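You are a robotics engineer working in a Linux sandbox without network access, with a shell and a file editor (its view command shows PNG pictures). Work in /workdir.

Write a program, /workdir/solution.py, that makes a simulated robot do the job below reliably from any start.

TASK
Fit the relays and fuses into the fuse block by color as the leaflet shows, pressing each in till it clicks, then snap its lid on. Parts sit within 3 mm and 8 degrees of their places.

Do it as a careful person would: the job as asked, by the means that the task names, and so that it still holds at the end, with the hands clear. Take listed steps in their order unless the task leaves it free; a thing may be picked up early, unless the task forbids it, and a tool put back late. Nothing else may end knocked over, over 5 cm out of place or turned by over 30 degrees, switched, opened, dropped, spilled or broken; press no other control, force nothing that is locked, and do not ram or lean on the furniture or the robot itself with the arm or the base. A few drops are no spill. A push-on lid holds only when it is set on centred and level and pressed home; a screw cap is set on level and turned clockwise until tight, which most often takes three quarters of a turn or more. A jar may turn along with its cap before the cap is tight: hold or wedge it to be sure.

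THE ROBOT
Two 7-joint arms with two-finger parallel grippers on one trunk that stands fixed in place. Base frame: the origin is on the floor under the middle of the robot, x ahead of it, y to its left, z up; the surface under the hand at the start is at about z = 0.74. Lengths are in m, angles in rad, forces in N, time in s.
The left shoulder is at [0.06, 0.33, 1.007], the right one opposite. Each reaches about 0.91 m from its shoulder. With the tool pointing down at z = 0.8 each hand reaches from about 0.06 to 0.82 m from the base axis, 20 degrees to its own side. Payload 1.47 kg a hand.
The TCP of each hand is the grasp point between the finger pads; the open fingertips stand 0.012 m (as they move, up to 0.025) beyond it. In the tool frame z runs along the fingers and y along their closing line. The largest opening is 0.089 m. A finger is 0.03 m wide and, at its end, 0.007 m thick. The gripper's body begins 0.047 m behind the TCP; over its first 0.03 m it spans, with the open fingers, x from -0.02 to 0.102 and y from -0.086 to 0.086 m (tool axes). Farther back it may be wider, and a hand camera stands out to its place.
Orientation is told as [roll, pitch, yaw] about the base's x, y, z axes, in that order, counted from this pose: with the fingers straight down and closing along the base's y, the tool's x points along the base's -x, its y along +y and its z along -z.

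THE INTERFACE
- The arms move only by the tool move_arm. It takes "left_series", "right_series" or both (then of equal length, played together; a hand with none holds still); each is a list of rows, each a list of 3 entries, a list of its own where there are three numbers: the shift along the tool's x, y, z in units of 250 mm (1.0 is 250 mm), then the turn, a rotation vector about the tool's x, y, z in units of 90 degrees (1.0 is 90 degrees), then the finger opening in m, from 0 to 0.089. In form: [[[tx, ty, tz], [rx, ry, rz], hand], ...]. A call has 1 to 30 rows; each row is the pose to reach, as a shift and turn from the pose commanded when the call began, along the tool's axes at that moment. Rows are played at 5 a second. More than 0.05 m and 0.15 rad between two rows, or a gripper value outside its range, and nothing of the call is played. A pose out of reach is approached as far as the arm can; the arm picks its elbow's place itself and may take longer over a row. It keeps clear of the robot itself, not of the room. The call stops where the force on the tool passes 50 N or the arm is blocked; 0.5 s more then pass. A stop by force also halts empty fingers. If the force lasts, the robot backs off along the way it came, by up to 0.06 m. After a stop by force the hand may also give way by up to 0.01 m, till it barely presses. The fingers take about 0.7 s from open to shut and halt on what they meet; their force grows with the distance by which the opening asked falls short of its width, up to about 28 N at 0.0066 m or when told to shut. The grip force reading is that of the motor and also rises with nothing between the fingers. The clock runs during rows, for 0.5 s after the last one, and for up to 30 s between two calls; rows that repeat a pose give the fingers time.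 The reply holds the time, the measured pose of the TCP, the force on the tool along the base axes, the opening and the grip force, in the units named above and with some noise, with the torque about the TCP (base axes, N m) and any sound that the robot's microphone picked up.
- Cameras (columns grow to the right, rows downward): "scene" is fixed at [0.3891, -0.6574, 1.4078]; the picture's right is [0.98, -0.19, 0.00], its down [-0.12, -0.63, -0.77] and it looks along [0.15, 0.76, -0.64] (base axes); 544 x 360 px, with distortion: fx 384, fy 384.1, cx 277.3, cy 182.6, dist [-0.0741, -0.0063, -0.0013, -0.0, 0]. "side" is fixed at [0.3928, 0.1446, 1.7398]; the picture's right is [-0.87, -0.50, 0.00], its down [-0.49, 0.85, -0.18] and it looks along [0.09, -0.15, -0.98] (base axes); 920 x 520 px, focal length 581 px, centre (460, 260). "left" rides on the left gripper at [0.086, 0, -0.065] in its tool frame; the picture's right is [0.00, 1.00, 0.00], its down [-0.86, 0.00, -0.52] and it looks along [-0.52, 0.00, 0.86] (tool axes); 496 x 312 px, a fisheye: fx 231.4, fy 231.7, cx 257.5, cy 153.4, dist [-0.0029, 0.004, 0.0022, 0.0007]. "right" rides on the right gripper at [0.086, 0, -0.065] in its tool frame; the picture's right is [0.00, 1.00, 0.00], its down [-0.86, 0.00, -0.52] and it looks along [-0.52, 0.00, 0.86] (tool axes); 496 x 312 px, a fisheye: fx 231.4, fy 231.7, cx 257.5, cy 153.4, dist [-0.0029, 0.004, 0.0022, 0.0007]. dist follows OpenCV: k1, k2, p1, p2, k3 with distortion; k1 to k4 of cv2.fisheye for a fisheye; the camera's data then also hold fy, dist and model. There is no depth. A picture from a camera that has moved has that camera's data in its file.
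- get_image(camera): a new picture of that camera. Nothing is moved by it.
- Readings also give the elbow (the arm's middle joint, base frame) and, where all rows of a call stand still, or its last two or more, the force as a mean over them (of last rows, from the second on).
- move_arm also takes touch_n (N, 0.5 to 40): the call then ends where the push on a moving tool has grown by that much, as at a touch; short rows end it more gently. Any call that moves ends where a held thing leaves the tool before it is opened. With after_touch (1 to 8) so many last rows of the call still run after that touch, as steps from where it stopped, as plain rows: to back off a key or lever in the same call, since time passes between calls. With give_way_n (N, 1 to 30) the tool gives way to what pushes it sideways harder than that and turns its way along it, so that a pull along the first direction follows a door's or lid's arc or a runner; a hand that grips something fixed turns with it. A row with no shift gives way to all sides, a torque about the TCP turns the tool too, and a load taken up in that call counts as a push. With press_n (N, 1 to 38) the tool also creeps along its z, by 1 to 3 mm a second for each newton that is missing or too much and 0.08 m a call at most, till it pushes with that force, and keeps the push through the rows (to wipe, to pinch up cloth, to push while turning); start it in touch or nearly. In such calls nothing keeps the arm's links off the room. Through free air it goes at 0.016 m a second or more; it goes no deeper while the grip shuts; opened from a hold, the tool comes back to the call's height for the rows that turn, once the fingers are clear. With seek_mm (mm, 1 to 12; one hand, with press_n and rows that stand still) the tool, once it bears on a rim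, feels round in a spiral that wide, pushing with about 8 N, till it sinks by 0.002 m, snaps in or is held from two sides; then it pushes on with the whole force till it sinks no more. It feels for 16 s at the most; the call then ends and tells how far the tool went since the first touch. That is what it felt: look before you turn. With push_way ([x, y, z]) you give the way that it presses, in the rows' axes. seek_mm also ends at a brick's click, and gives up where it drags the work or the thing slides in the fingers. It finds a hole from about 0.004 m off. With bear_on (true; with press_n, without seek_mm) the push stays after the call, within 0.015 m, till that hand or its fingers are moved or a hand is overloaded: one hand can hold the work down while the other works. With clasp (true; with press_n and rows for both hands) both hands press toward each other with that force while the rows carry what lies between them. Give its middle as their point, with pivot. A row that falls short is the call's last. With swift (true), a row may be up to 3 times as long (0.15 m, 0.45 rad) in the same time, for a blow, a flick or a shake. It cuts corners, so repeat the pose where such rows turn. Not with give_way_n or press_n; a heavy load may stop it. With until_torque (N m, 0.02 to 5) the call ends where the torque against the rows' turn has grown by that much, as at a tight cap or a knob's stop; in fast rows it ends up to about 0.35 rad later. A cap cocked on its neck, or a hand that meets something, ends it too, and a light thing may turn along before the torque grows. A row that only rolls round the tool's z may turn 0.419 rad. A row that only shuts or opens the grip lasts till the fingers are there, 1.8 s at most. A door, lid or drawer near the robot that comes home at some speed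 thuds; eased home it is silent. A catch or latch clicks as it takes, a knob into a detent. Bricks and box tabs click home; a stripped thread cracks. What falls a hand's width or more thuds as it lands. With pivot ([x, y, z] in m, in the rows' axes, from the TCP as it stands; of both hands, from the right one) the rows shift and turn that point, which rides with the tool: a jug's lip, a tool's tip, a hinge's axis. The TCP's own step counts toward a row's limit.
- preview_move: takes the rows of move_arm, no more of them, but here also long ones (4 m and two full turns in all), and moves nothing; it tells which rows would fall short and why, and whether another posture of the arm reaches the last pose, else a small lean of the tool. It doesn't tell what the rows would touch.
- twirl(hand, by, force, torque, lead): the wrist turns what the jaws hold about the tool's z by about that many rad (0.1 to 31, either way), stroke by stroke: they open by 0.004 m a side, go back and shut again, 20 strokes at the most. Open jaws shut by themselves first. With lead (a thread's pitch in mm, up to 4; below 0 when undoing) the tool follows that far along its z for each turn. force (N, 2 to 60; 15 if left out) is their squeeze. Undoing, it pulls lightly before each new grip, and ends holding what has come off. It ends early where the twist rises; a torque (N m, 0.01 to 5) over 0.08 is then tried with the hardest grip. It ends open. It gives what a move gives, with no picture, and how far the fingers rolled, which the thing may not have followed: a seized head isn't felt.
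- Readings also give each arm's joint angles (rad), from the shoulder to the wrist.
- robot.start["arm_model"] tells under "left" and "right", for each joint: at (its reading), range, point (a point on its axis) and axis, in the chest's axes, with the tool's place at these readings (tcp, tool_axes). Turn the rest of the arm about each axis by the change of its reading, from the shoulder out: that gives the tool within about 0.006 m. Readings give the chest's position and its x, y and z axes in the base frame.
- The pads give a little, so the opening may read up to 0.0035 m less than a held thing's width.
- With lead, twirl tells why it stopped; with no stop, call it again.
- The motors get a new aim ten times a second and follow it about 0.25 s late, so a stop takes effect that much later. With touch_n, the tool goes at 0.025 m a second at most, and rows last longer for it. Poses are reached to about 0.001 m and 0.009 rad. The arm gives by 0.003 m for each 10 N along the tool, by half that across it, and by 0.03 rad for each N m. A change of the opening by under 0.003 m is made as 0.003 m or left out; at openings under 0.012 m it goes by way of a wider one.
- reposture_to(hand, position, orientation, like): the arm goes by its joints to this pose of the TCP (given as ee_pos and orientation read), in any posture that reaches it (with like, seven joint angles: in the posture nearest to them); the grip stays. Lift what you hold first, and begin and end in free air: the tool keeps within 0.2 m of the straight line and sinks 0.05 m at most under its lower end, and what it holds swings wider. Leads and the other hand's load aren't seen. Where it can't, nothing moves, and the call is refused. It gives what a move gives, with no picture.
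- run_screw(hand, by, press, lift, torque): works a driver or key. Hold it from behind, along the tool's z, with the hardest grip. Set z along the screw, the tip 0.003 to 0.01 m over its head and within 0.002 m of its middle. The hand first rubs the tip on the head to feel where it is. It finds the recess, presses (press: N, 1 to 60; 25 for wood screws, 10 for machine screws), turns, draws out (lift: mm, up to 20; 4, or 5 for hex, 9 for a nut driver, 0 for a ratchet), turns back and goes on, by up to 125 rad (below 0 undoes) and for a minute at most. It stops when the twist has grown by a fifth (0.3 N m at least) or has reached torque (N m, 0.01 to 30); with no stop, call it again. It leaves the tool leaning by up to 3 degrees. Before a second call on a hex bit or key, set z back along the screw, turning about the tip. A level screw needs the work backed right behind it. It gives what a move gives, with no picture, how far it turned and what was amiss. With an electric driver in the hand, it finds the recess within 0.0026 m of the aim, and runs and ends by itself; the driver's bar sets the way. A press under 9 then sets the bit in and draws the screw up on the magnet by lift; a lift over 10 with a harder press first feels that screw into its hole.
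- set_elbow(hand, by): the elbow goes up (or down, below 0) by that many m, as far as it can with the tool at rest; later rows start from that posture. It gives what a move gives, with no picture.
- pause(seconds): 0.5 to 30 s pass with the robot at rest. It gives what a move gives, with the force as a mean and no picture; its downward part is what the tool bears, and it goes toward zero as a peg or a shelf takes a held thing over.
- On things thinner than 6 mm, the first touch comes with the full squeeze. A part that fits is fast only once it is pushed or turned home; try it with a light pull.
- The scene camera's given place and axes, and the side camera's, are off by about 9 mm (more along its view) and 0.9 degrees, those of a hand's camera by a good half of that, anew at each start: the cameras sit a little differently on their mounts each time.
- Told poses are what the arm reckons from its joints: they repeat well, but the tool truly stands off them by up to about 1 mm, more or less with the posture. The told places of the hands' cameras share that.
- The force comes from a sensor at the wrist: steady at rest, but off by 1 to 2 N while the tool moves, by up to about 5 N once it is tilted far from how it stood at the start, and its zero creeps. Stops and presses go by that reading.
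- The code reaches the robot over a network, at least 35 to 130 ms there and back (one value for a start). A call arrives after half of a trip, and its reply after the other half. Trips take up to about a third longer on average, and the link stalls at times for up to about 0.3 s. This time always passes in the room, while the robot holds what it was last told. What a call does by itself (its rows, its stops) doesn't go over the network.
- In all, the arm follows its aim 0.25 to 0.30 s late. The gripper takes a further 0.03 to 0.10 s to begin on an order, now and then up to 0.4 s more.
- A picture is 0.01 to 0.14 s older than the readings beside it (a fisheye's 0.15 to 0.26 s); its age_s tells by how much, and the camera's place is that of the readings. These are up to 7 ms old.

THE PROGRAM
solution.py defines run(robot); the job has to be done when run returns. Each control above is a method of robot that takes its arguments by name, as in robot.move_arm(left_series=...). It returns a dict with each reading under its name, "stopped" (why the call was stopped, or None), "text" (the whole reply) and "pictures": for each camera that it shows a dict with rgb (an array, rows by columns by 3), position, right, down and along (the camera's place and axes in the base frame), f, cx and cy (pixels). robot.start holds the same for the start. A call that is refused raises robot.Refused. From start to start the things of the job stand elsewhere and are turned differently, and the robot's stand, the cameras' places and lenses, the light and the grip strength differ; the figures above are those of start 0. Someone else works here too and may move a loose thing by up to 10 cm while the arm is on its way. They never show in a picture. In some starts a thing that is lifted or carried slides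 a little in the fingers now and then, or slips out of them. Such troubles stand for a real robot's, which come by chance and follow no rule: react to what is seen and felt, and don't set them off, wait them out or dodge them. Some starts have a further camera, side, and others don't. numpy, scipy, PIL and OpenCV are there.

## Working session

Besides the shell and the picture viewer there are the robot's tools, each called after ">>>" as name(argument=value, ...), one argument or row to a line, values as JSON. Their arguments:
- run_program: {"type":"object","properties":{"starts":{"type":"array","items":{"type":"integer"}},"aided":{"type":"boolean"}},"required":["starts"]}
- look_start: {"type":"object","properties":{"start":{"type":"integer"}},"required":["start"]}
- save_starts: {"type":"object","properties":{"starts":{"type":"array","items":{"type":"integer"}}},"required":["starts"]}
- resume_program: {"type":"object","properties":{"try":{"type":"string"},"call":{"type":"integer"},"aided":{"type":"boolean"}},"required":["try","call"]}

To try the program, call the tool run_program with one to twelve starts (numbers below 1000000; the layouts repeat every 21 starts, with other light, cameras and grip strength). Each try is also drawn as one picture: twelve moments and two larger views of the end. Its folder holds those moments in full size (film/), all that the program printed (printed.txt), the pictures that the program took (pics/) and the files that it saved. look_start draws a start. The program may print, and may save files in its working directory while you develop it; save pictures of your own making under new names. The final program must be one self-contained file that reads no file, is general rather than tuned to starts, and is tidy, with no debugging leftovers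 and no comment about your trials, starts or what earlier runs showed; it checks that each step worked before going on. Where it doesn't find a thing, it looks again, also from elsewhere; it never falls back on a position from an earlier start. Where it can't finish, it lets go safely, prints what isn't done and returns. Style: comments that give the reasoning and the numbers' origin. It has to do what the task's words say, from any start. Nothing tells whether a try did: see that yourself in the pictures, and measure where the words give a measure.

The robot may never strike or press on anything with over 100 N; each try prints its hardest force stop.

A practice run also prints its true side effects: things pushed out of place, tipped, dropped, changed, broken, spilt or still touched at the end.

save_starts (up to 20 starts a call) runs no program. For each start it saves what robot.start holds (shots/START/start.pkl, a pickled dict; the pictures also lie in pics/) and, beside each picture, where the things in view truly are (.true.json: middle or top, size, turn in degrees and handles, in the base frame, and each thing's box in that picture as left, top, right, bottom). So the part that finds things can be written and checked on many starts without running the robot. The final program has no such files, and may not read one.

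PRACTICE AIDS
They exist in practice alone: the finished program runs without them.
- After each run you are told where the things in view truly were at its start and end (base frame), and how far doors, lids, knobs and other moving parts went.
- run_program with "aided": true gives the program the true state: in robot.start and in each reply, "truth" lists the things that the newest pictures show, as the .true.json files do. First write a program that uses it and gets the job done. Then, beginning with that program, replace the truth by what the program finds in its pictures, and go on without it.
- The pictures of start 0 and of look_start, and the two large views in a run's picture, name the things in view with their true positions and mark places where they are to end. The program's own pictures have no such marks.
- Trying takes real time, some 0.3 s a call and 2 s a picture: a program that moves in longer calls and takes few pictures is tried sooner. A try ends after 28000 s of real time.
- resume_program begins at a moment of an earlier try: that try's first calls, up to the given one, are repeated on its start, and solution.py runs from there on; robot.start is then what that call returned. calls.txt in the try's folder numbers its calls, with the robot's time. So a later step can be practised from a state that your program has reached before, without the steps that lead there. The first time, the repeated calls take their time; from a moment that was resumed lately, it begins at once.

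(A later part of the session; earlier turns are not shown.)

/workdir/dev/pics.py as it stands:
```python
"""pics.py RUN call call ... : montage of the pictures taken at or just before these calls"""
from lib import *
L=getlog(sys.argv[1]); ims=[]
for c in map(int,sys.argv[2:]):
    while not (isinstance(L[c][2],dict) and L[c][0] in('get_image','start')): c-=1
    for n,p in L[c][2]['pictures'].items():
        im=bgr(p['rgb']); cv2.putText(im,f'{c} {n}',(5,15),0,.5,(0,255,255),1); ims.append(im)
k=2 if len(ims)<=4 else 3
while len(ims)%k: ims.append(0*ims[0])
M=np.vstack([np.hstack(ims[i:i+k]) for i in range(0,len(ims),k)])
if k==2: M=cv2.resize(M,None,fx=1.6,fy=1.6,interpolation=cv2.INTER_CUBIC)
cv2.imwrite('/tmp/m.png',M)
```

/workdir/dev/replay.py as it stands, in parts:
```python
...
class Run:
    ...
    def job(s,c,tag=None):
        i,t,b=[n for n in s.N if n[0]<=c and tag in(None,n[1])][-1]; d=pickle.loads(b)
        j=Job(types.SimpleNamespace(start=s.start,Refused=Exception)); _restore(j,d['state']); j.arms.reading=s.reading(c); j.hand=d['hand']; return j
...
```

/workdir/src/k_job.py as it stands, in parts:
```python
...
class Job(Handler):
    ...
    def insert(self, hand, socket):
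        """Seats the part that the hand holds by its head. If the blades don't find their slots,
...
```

>>> run_program(
  starts=[21,23,25,27,29,30,34,35],
  aided=true,
)

```text
start 21: the program ran to its end; ended at 1222 s after 797 calls; force stops 0; side effects: none; picture: runs/025_start21/film.png
truly, at the start (base frame, m): red fuse middle [0.633, 0.235, 0.762], turned 0.0 degrees; yellow fuse middle [0.455, 0.097, 0.744], turned 133.0 degrees; blue fuse middle [0.647, 0.313, 0.744], turned 99.0 degrees; green fuse middle [0.553, 0.235, 0.762], turned 0.0 degrees; brown fuse middle [0.332, 0.065, 0.744], turned 141.0 degrees; orange fuse middle [0.611, 0.163, 0.744], turned 48.0 degrees; white fuse middle [0.728, 0.181, 0.744], turned -176.0 degrees; black relay middle [0.672, -0.282, 0.754], turned -45.0 degrees; grey relay middle [0.577, -0.293, 0.754], turned -8.0 degrees; black relay middle [0.506, -0.249, 0.754], turned -10.0 degrees; purple relay middle [0.735, -0.245, 0.748], turned 6.0 degrees; teal relay middle [0.449, -0.034, 0.748], turned -111.0 degrees; fuse block lid middle [0.7, 0.03, 0.767], turned -90.0 degrees; spacer sleeve middle [0.503, -0.39, 0.751], turned -90.0 degrees; carbon drag washer middle [0.58, -0.393, 0.761], turned -90.0 degrees; decoy wing middle [0.466, 0.6, 0.759], turned -180.0 degrees
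truly, at the end (base frame, m): red fuse middle [0.511, 0.114, 0.775], turned 90.0 degrees; yellow fuse middle [0.511, 0.086, 0.775], turned 90.0 degrees; blue fuse middle [0.511, 0.058, 0.775], turned 90.0 degrees; green fuse middle [0.511, 0.03, 0.775], turned 90.0 degrees; brown fuse middle [0.511, 0.002, 0.775], turned 90.0 degrees; orange fuse middle [0.511, -0.026, 0.775], turned 90.0 degrees; white fuse middle [0.511, -0.054, 0.775], turned 90.0 degrees; black relay middle [0.565, 0.02, 0.777], turned -90.0 degrees; grey relay middle [0.565, 0.066, 0.777], turned -90.0 degrees; black relay middle [0.565, 0.112, 0.777], turned -90.0 degrees; purple relay middle [0.565, -0.022, 0.777], turned -90.0 degrees; teal relay middle [0.565, -0.058, 0.777], turned -90.0 degrees; fuse block lid middle [0.54, 0.03, 0.791], turned -90.0 degrees; main gear middle [0.503, -0.465, 0.744], turned -90.0 degrees; spacer sleeve middle [0.503, -0.39, 0.751], turned -90.0 degrees; decoy wing middle [0.466, 0.6, 0.759], turned -180.0 degrees
 797 RESULT [] 1221.9

start 23: the program ran to its end; ended at 1475 s after 929 calls; force stops 0; side effects: none; picture: runs/025_start23/film.png
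truly, at the start (base frame, m): red fuse middle [0.617, 0.141, 0.744], turned 132.0 degrees; yellow fuse middle [0.412, 0.053, 0.744], turned -37.0 degrees; blue fuse middle [0.775, 0.206, 0.744], turned 141.0 degrees; green fuse middle [0.533, 0.136, 0.744], turned -98.0 degrees; brown fuse middle [0.319, 0.049, 0.744], turned -61.0 degrees; orange fuse middle [0.594, 0.119, 0.744], turned -141.0 degrees; white fuse middle [0.726, 0.142, 0.744], turned 174.0 degrees; black relay middle [0.622, -0.174, 0.754], turned 130.0 degrees; grey relay middle [0.482, -0.295, 0.754], turned 172.0 degrees; black relay middle [0.413, -0.175, 0.754], turned -85.0 degrees; purple relay middle [0.727, -0.166, 0.748], turned -64.0 degrees; teal relay middle [0.472, -0.174, 0.748], turned 146.0 degrees; fuse block lid middle [0.7, -0.02, 0.767], turned -90.0 degrees; decoy wing middle [0.466, 0.55, 0.759], turned 180.0 degrees
truly, at the end (base frame, m): red fuse middle [0.511, 0.064, 0.775], turned 90.0 degrees; yellow fuse middle [0.511, 0.036, 0.776], turned 90.0 degrees; blue fuse middle [0.511, 0.008, 0.775], turned -90.0 degrees; green fuse middle [0.511, -0.02, 0.775], turned -90.0 degrees; brown fuse middle [0.511, -0.048, 0.775], turned 90.0 degrees; orange fuse middle [0.511, -0.076, 0.775], turned -90.0 degrees; white fuse middle [0.511, -0.104, 0.775], turned 90.0 degrees; black relay middle [0.565, -0.03, 0.777], turned -90.0 degrees; grey relay middle [0.565, 0.016, 0.777], turned -90.0 degrees; black relay middle [0.565, 0.062, 0.777], turned -90.0 degrees; purple relay middle [0.565, -0.072, 0.777], turned -90.0 degrees; teal relay middle [0.565, -0.108, 0.777], turned -90.0 degrees; fuse block lid middle [0.54, -0.02, 0.791], turned -90.0 degrees; decoy wing middle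 [0.466, 0.55, 0.759], turned 180.0 degrees; spacer sleeve middle [0.503, -0.44, 0.751], turned -90.0 degrees; main gear middle [0.503, -0.515, 0.744], turned -90.0 degrees
 242 TROUBLE black part it slipped out of the left hand
 929 RESULT [] 1475.2

start 25: the program ran to its end; ended at 1576 s after 994 calls; force stops 0; side effects: none; picture: runs/025_start25/film.png
truly, at the start (base frame, m): red fuse middle [0.63, 0.291, 0.744], turned 102.0 degrees; yellow fuse middle [0.373, 0.077, 0.744], turned 13.0 degrees; blue fuse middle [0.744, 0.226, 0.744], turned 82.0 degrees; green fuse middle [0.544, 0.16, 0.751], turned 99.0 degrees; brown fuse middle [0.403, 0.133, 0.744], turned 100.0 degrees; orange fuse middle [0.596, 0.179, 0.744], turned 50.0 degrees; white fuse middle [0.707, 0.295, 0.744], turned 82.0 degrees; black relay middle [0.666, -0.22, 0.754], turned 160.0 degrees; grey relay middle [0.614, -0.29, 0.754], turned -126.0 degrees; black relay middle [0.418, -0.216, 0.754], turned 34.0 degrees; purple relay middle [0.809, -0.228, 0.748], turned -82.0 degrees; teal relay middle [0.683, -0.107, 0.748], turned -7.0 degrees; fuse block lid middle [0.698, 0.048, 0.767], turned -88.0 degrees; decoy wing middle [0.466, 0.6, 0.759], turned 180.0 degrees; decoy battery middle [0.713, 0.521, 0.757], turned 0.0 degrees
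truly, at the end (base frame, m): red fuse middle [0.511, 0.114, 0.775], turned 90.0 degrees; yellow fuse middle [0.511, 0.086, 0.775], turned 90.0 degrees; blue fuse middle [0.511, 0.058, 0.776], turned -90.0 degrees; green fuse middle [0.511, 0.03, 0.775], turned -90.0 degrees; brown fuse middle [0.511, 0.002, 0.775], turned 90.0 degrees; orange fuse middle [0.511, -0.026, 0.776], turned -90.0 degrees; white fuse middle [0.511, -0.054, 0.775], turned 90.0 degrees; black relay middle [0.565, 0.02, 0.777], turned -91.0 degrees; grey relay middle [0.565, 0.066, 0.777], turned -90.0 degrees; black relay middle [0.565, 0.112, 0.777], turned -90.0 degrees; purple relay middle [0.565, -0.022, 0.777], turned -90.0 degrees; teal relay middle [0.565, -0.058, 0.777], turned -90.0 degrees; fuse block lid middle [0.54, 0.03, 0.791], turned -90.0 degrees; main gear middle [0.503, -0.465, 0.744], turned -90.0 degrees; spacer sleeve middle [0.503, -0.39, 0.751], turned -90.0 degrees; decoy wing middle [0.466, 0.6, 0.759], turned 180.0 degrees
 477 TROUBLE blue part the left hand was stopped on its way: stopped in row 13 (left hand): the held thing lef
 610 TROUBLE red part the fingers got no proper hold
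 761 TROUBLE white part it slipped out of the right hand
 994 RESULT [] 1576.2

start 27: the program ran to its end; ended at 1326 s after 844 calls; force stops 0; side effects: none; picture: runs/025_start27/film.png
truly, at the start (base frame, m): red fuse middle [0.633, 0.185, 0.762], turned 0.0 degrees; yellow fuse middle [0.558, 0.251, 0.744], turned 90.0 degrees; blue fuse middle [0.73, 0.138, 0.744], turned -51.0 degrees; green fuse middle [0.46, -0.002, 0.744], turned 42.0 degrees; brown fuse middle [0.384, 0.18, 0.744], turned 103.0 degrees; orange fuse middle [0.609, 0.129, 0.744], turned 89.0 degrees; white fuse middle [0.696, 0.256, 0.744], turned 67.0 degrees; black relay middle [0.597, -0.282, 0.754], turned -115.0 degrees; grey relay middle [0.535, -0.225, 0.764], turned 0.0 degrees; black relay middle [0.532, -0.322, 0.754], turned 159.0 degrees; purple relay middle [0.685, -0.295, 0.748], turned 179.0 degrees; teal relay middle [0.619, -0.075, 0.748], turned -78.0 degrees; fuse block lid middle [0.7, -0.02, 0.767], turned -90.0 degrees; spacer sleeve middle [0.503, -0.44, 0.751], turned -90.0 degrees; carbon drag washer middle [0.58, -0.443, 0.761], turned -90.0 degrees; knurled handle nut middle [0.658, -0.435, 0.746], turned -90.0 degrees
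truly, at the end (base frame, m): red fuse middle [0.511, 0.064, 0.775], turned 90.0 degrees; yellow fuse middle [0.511, 0.036, 0.775], turned 89.0 degrees; blue fuse middle [0.511, 0.008, 0.775], turned 90.0 degrees; brown fuse middle [0.511, -0.048, 0.775], turned 90.0 degrees; orange fuse middle [0.511, -0.076, 0.775], turned 90.0 degrees; white fuse middle [0.511, -0.104, 0.776], turned 90.0 degrees; black relay middle [0.565, -0.03, 0.777], turned -90.0 degrees; grey relay middle [0.565, 0.016, 0.777], turned -90.0 degrees; black relay middle [0.565, 0.062, 0.777], turned -90.0 degrees; purple relay middle [0.565, -0.072, 0.777], turned -90.0 degrees; teal relay middle [0.565, -0.108, 0.777], turned -90.0 degrees; fuse block lid middle [0.524, -0.033, 0.795], turned -89.0 degrees; decoy wing middle [0.466, 0.55, 0.759], turned -180.0 degrees; spacer sleeve middle [0.503, -0.44, 0.751], turned -90.0 degrees; main gear middle [0.503, -0.515, 0.744], turned -90.0 degrees; carbon drag washer middle [0.58, -0.443, 0.761], turned -90.0 degrees
 409 TROUBLE green part it slipped out of the left hand
 775 TROUBLE lid it is not where it was
 789 TROUBLE lid it is not where it was
 844 RESULT [] 1325.8

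start 29: the program ran to its end; ended at 1401 s after 863 calls; force stops 0; side effects: none; picture: runs/025_start29/film.png
truly, at the start (base frame, m): red fuse middle [0.683, 0.085, 0.762], turned 0.0 degrees; yellow fuse middle [0.568, 0.193, 0.744], turned 123.0 degrees; blue fuse middle [0.797, 0.157, 0.744], turned 4.0 degrees; green fuse middle [0.451, 0.044, 0.744], turned -47.0 degrees; brown fuse middle [0.409, 0.144, 0.744], turned 16.0 degrees; orange fuse middle [0.634, 0.161, 0.744], turned 143.0 degrees; white fuse middle [0.732, 0.157, 0.744], turned 152.0 degrees; black relay middle [0.717, -0.263, 0.754], turned 0.0 degrees; grey relay middle [0.59, -0.262, 0.758], turned -102.0 degrees; black relay middle [0.414, -0.139, 0.754], turned 117.0 degrees; purple relay middle [0.783, -0.254, 0.748], turned -20.0 degrees; teal relay middle [0.66, -0.288, 0.748], turned -23.0 degrees; fuse block lid middle [0.738, -0.101, 0.767], turned -91.0 degrees; decoy wing middle [0.516, 0.45, 0.759], turned -180.0 degrees
truly, at the end (base frame, m): red fuse middle [0.561, -0.036, 0.775], turned 90.0 degrees; yellow fuse middle [0.561, -0.064, 0.775], turned 90.0 degrees; blue fuse middle [0.561, -0.092, 0.775], turned 90.0 degrees; green fuse middle [0.561, -0.12, 0.775], turned 90.0 degrees; brown fuse middle [0.561, -0.148, 0.775], turned 91.0 degrees; orange fuse middle [0.561, -0.176, 0.775], turned 90.0 degrees; white fuse middle [0.561, -0.204, 0.775], turned 90.0 degrees; black relay middle [0.615, -0.13, 0.777], turned 90.0 degrees; grey relay middle [0.615, -0.084, 0.777], turned -90.0 degrees; black relay middle [0.615, -0.038, 0.777], turned -90.0 degrees; purple relay middle [0.615, -0.172, 0.777], turned 90.0 degrees; teal relay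 middle [0.615, -0.208, 0.777], turned 90.0 degrees; fuse block lid middle [0.59, -0.12, 0.791], turned -90.0 degrees; decoy wing middle [0.516, 0.45, 0.759], turned -180.0 degrees; spacer sleeve middle [0.553, -0.54, 0.751], turned -90.0 degrees; main gear middle [0.553, -0.615, 0.744], turned -90.0 degrees
 863 RESULT [] 1400.8

start 30: the program ran to its end; ended at 10023 s after 6335 calls; force stops 0; side effects: blue maxi fuse on the floor; picture: runs/025_start30/film.png
truly, at the start (base frame, m): red fuse middle [0.597, 0.256, 0.744], turned 33.0 degrees; yellow fuse middle [0.372, 0.059, 0.744], turned -145.0 degrees; blue fuse middle [0.731, 0.14, 0.744], turned -117.0 degrees; green fuse middle [0.498, 0.121, 0.744], turned -114.0 degrees; brown fuse middle [0.405, 0.236, 0.744], turned -106.0 degrees; orange fuse middle [0.598, 0.119, 0.744], turned -72.0 degrees; white fuse middle [0.673, 0.185, 0.762], turned 0.0 degrees; black relay middle [0.614, -0.137, 0.754], turned 90.0 degrees; grey relay middle [0.565, -0.164, 0.754], turned -147.0 degrees; black relay middle [0.43, -0.013, 0.754], turned 96.0 degrees; purple relay middle [0.734, -0.17, 0.748], turned -12.0 degrees; teal relay middle [0.66, -0.308, 0.748], turned -24.0 degrees; fuse block lid middle [0.7, -0.02, 0.767], turned -90.0 degrees
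truly, at the end (base frame, m): red fuse middle [0.511, 0.064, 0.775], turned 90.0 degrees; yellow fuse middle [0.511, 0.036, 0.775], turned 90.0 degrees; blue fuse middle [-0.822, 0.134, 0.004], turned -129.0 degrees; green fuse middle [0.315, -0.035, 0.744], turned -135.0 degrees; brown fuse middle [0.369, 0.051, 0.744], turned 47.0 degrees; orange fuse middle [0.511, -0.076, 0.775], turned 90.0 degrees; white fuse middle [0.511, -0.104, 0.775], turned 90.0 degrees; black relay middle [0.614, -0.137, 0.754], turned 90.0 degrees; grey relay middle [0.565, -0.164, 0.754], turned -147.0 degrees; black relay middle [0.43, -0.013, 0.754], turned 96.0 degrees; purple relay middle [0.734, -0.17, 0.748], turned -12.0 degrees; teal relay middle [0.66, -0.308, 0.748], turned -24.0 degrees; fuse block lid middle [0.7, -0.02, 0.767], turned -90.0 degrees; decoy wing middle [0.466, 0.55, 0.759], turned 180.0 degrees; spacer sleeve middle [0.503, -0.44, 0.751], turned -90.0 degrees; main gear middle [0.503, -0.515, 0.744], turned -90.0 degrees
 191 TROUBLE grey part it is nowhere to be seen
 282 TROUBLE grey part it is nowhere to be seen
 373 TROUBLE grey part it is nowhere to be seen
6334 TROUBLE brown part the fingers can't get at it
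6335 RESULT ['the grey part is not fitted', 'the black part is not fitted', 'the black part is not fitted', 't

start 34: the program ran to its end; ended at 1364 s after 865 calls; force stops 0; side effects: none; picture: runs/025_start34/film.png
truly, at the start (base frame, m): red fuse middle [0.683, 0.235, 0.762], turned 0.0 degrees; yellow fuse middle [0.563, 0.235, 0.762], turned 0.0 degrees; blue fuse middle [0.744, 0.302, 0.744], turned 177.0 degrees; green fuse middle [0.47, 0.058, 0.744], turned 127.0 degrees; brown fuse middle [0.433, 0.137, 0.744], turned 106.0 degrees; orange fuse middle [0.648, 0.184, 0.744], turned -138.0 degrees; white fuse middle [0.688, 0.183, 0.744], turned 174.0 degrees; black relay middle [0.74, -0.265, 0.754], turned -74.0 degrees; grey relay middle [0.606, -0.269, 0.754], turned 0.0 degrees; black relay middle [0.509, -0.052, 0.754], turned -105.0 degrees; purple relay middle [0.796, -0.203, 0.748], turned 80.0 degrees; teal relay middle [0.649, -0.115, 0.748], turned -179.0 degrees; fuse block lid middle [0.75, 0.03, 0.767], turned -90.0 degrees
truly, at the end (base frame, m): red fuse middle [0.561, 0.114, 0.775], turned 90.0 degrees; yellow fuse middle [0.561, 0.086, 0.775], turned 90.0 degrees; blue fuse middle [0.561, 0.058, 0.775], turned 90.0 degrees; green fuse middle [0.561, 0.03, 0.776], turned 90.0 degrees; brown fuse middle [0.561, 0.002, 0.775], turned 90.0 degrees; orange fuse middle [0.561, -0.026, 0.775], turned -90.0 degrees; white fuse middle [0.561, -0.054, 0.775], turned -90.0 degrees; black relay middle [0.615, 0.112, 0.777], turned -90.0 degrees; grey relay middle [0.615, 0.066, 0.777], turned -90.0 degrees; black relay middle [0.615, 0.02, 0.777], turned 90.0 degrees; purple relay middle [0.615, -0.022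, 0.777], turned 90.0 degrees; fuse block lid middle [0.59, 0.03, 0.791], turned -90.0 degrees; main gear middle [0.553, -0.465, 0.744], turned -90.0 degrees; spacer sleeve middle [0.553, -0.39, 0.751], turned -90.0 degrees; steel drag washer middle [0.63, -0.457, 0.761], turned -90.0 degrees; carbon drag washer middle [0.63, -0.393, 0.761], turned -90.0 degrees
 865 RESULT [] 1363.9

start 35: the program ran to its end; ended at 1467 s after 913 calls; force stops 0; side effects: none; picture: runs/025_start35/film.png
truly, at the start (base frame, m): red fuse middle [0.724, 0.354, 0.744], turned 93.0 degrees; yellow fuse middle [0.481, 0.223, 0.744], turned -88.0 degrees; blue fuse middle [0.79, 0.322, 0.744], turned -66.0 degrees; green fuse middle [0.589, 0.222, 0.749], turned 112.0 degrees; brown fuse middle [0.42, 0.282, 0.744], turned 54.0 degrees; orange fuse middle [0.582, 0.344, 0.744], turned -112.0 degrees; white fuse middle [0.729, 0.241, 0.744], turned 139.0 degrees; black relay middle [0.701, -0.125, 0.764], turned 0.0 degrees; grey relay middle [0.577, -0.079, 0.754], turned -120.0 degrees; black relay middle [0.459, -0.087, 0.754], turned 172.0 degrees; purple relay middle [0.758, -0.08, 0.748], turned 124.0 degrees; teal relay middle [0.65, -0.057, 0.748], turned 55.0 degrees; fuse block lid middle [0.747, 0.083, 0.767], turned -88.0 degrees; spacer sleeve middle [0.553, -0.34, 0.751], turned -90.0 degrees
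truly, at the end (base frame, m): red fuse middle [0.561, 0.164, 0.775], turned 90.0 degrees; yellow fuse middle [0.561, 0.136, 0.775], turned -90.0 degrees; blue fuse middle [0.561, 0.108, 0.775], turned -90.0 degrees; green fuse middle [0.561, 0.08, 0.775], turned -90.0 degrees; brown fuse middle [0.561, 0.052, 0.775], turned 90.0 degrees; orange fuse middle [0.561, 0.024, 0.775], turned 90.0 degrees; white fuse middle [0.561, -0.004, 0.775], turned -90.0 degrees; black relay middle [0.615, 0.07, 0.777], turned -90.0 degrees; grey relay middle [0.615, 0.116, 0.777], turned -90.0 degrees; black relay middle [0.615, 0.162, 0.777], turned -90.0 degrees; purple relay middle [0.615, 0.028, 0.777], turned 90.0 degrees; teal relay middle [0.615, -0.008, 0.777], turned 90.0 degrees; fuse block lid middle [0.59, 0.08, 0.791], turned -90.0 degrees; main gear middle [0.553, -0.415, 0.744], turned -90.0 degrees; spacer sleeve middle [0.553, -0.34, 0.751], turned -90.0 degrees; decoy wing middle [0.516, 0.65, 0.759], turned -180.0 degrees
 574 TROUBLE yellow part it slipped out of the left hand
 913 RESULT [] 1466.6
```

```bash
cd /workdir; awk '$1>=765' runs/025_start27/debug.txt | cut -c1-200; echo; head -24 runs/025_start30/debug.txt | cut -c1-150; grep -h calibrate runs/025*/debug.txt
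```

```text
 772 lid right room 4.0 worth 4.4 [0.259, 0.0, -0.966, 0.069]
 775    confirm lid 0.65 [-0.2  6.7]
 775 lid: it is not where it was
 775 TROUBLE lid it is not where it was
 785    flat lid 0.89 [ 0.7   -0.019  0.74 ]
 785    lid 0.89 [ 0.7   -0.019  0.74 ]
 785 lid right room 4.0 worth 4.4 [0.259, 0.0, -0.966, 0.069]
 789    confirm lid 0.66 [0.1 6.9]
 789 lid: it is not where it was
 789 TROUBLE lid it is not where it was
 798    flat lid 0.89 [ 0.7   -0.019  0.74 ]
 798    lid 0.89 [ 0.7   -0.019  0.74 ]
 798 lid right room 4.0 worth 4.4 [0.259, 0.0, -0.966, 0.069]
 802    confirm lid 0.65 [0.3 6. ]
 809    take right fit short 0.9 [-0.1 -0.7  0. ]
 811    gap 12.1 of 12.0 [-0.3 -0.7  0.1]
 823       ~truth before err(tool) [ 7.  -0.2  1.7] tilt 0 vs 0 yaw -90.0
 823    measure right 0.47 [-6.7 -0.  -2.4] 0.1 deg
 823       ~truth after  err(tool) [ 0.3 -0.2 -0.8] tilt 0 vs 0 yaw -90.0
 831       ~truth at socket err(tool) [-0.2 -0.6 -0.9] tilt 0 vs 0 yaw -90.0
 833       press 9 give_way_n [ 0.2 -0.5  1.8] [-0.8 -0.7  6.1] 
 834       press 15 give_way_n [ 0.3 -0.5  1.6] [-2.  -2.1 14.7] 
 835    heard: snap
 835       press 19 pivot [ 0.  -0.8  0.6] [-4.3 -4.4 18.6] 
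 844    heard: pop
 844 All parts are fitted and the lid is snapped on.
 844 RESULT [] 1325.8

   7    reposture left [2.314, 0.503, -2.747, 2.381, 0.199, 1.236, -0.543]
  34 calibrate left 8 85 0.21 [539.5 -20.1 769.3]
  81 calibrate right 8 94 0.18 [539.4 -19.  769.9]
 101    lid 0.35 [ 0.699 -0.019  0.74 ]
 101    found red 0.93 [0.592 0.252 0.744] False [0. 1. 0.]
 101    found orange 0.87 [0.596 0.124 0.744] False [0. 1. 0.]
 101    found green 0.87 [0.5   0.127 0.744] False [0. 1. 0.]
 101    found blue 0.85 [0.733 0.146 0.744] False [0. 1. 0.]
 101    found yellow 0.84 [0.376 0.063 0.744] False [0. 1. 0.]
 101    found brown 0.84 [0.406 0.241 0.744] False [0. 1. 0.]
 101    found white 0.43 [0.672 0.185 0.768] True [0. 0. 1.]
 140    confirm lid 0.40 [-0.  -0.8]
 140    confirm red 0.93 1.22 [ 0.1 -0.2]
 140    confirm green 0.87 0.81 [-0.3  0.3]
 140    confirm blue 0.85 1.31 [ 0.3 -0. ]
 140    confirm yellow 0.84 0.81 [-0.1 -0. ]
 140    confirm brown 0.84 1.19 [0.2 0.2]
 140    confirm white 0.43 0.16 [-0.2 -0.7]
 148    refit grey ('0.32', array([-4.3, -1.1,  0. ]), array([0., 0., 1.]), 'grey')
 155    refit grey ('0.38', array([-1.8,  4.5,  0. ]), array([0., 1., 0.]), 'grey')
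 161    refit grey ('0.34', array([ 0.1, -1. ,  0. ]), array([0., 1., 0.]), 'grey')
 167    refit black ('0.30', array([ 7.2, -2.1,  0. ]), array([0., 1., 0.]), 'black')
 173    refit purple ('0.11', array([ 0.3, -1.7,  0. ]), array([0., 0., 1.]), 'purple')
 179    refit teal ('0.08', array([ 7.9, -2. ,  0. ]), array([0., 0., 1.]), 'purple')
  35 calibrate left 8 83 0.20 [540.5  30.6 770.5]
  82 calibrate right 8 92 0.26 [539.8  30.  769.3]
  31 calibrate left 8 87 0.26 [540.4 -20.1 769.5]
  80 calibrate right 8 94 0.21 [540.6 -20.7 768.8]
  30 calibrate left 8 85 0.27 [540.4  28.4 772.2]
  78 calibrate right 8 92 0.23 [539.9  29.6 769.5]
  30 calibrate left 8 85 0.22 [540.  -20.2 770.5]
  77 calibrate right 8 93 0.17 [539.8 -19.3 769.9]
  30 calibrate left 8 86 0.33 [ 591.  -120.   770.7]
  76 calibrate right 8 89 0.27 [ 591.  -120.4  769.3]
  34 calibrate left 8 85 0.21 [539.5 -20.1 769.3]
  81 calibrate right 8 94 0.18 [539.4 -19.  769.9]
  31 calibrate left 8 83 0.19 [590.3  30.  769.4]
  80 calibrate right 8 96 0.23 [590.5  29.9 769.7]
  30 calibrate left 8 84 0.22 [590.1  80.7 769.6]
  78 calibrate right 8 91 0.27 [590.1  80.  769.6]
```

```bash
cd /workdir && export OMP_NUM_THREADS=1 OPENBLAS_NUM_THREADS=1 && grep -c "heard: pop" runs/025*/debug.txt runs/020*/debug.txt | tr '\n' ' '; python dev/pics.py 025_start30 20 42 60 85 92 155 ; python - <<'E'
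import sys; sys.path.insert(0,'/workdir/dev')
from replay import *
R=Run('025_start30'); j=R.job(101); print({h:e.wood for h,e in j.eyes.items()},j.table.leaflet,j.table.strips,j.table.board)
E
```

```text
runs/025_start21/debug.txt:0 runs/025_start23/debug.txt:0 runs/025_start25/debug.txt:0 runs/025_start27/debug.txt:1 runs/025_start29/debug.txt:0 runs/025_start30/debug.txt:0 runs/025_start34/debug.txt:0 runs/025_start35/debug.txt:0 runs/020_start1/debug.txt:0 runs/020_start18/debug.txt:0 runs/020_start3/debug.txt:0 runs/020_start7/debug.txt:0 {'left': array([159.3815, 148.8863, 127.2291], dtype=float32), 'right': array([170., 152., 125.])} None [array([[ 1.    ,  0.0026,  0.    ,  0.5932],
       [-0.0026,  1.    ,  0.    ,  0.1836],
       [ 0.    ,  0.    ,  1.    ,  0.7396],
       [ 0.    ,  0.    ,  0.    ,  1.    ]])] (array([[ 1.    , -0.0022,  0.    ,  0.5653],
       [ 0.0022,  1.    ,  0.    ,  0.0325],
       [ 0.    ,  0.    ,  1.    ,  0.7196],
       [ 0.    ,  0.    ,  0.    ,  1.    ]]), array([0.378, 0.266, 0.02 ]))
```

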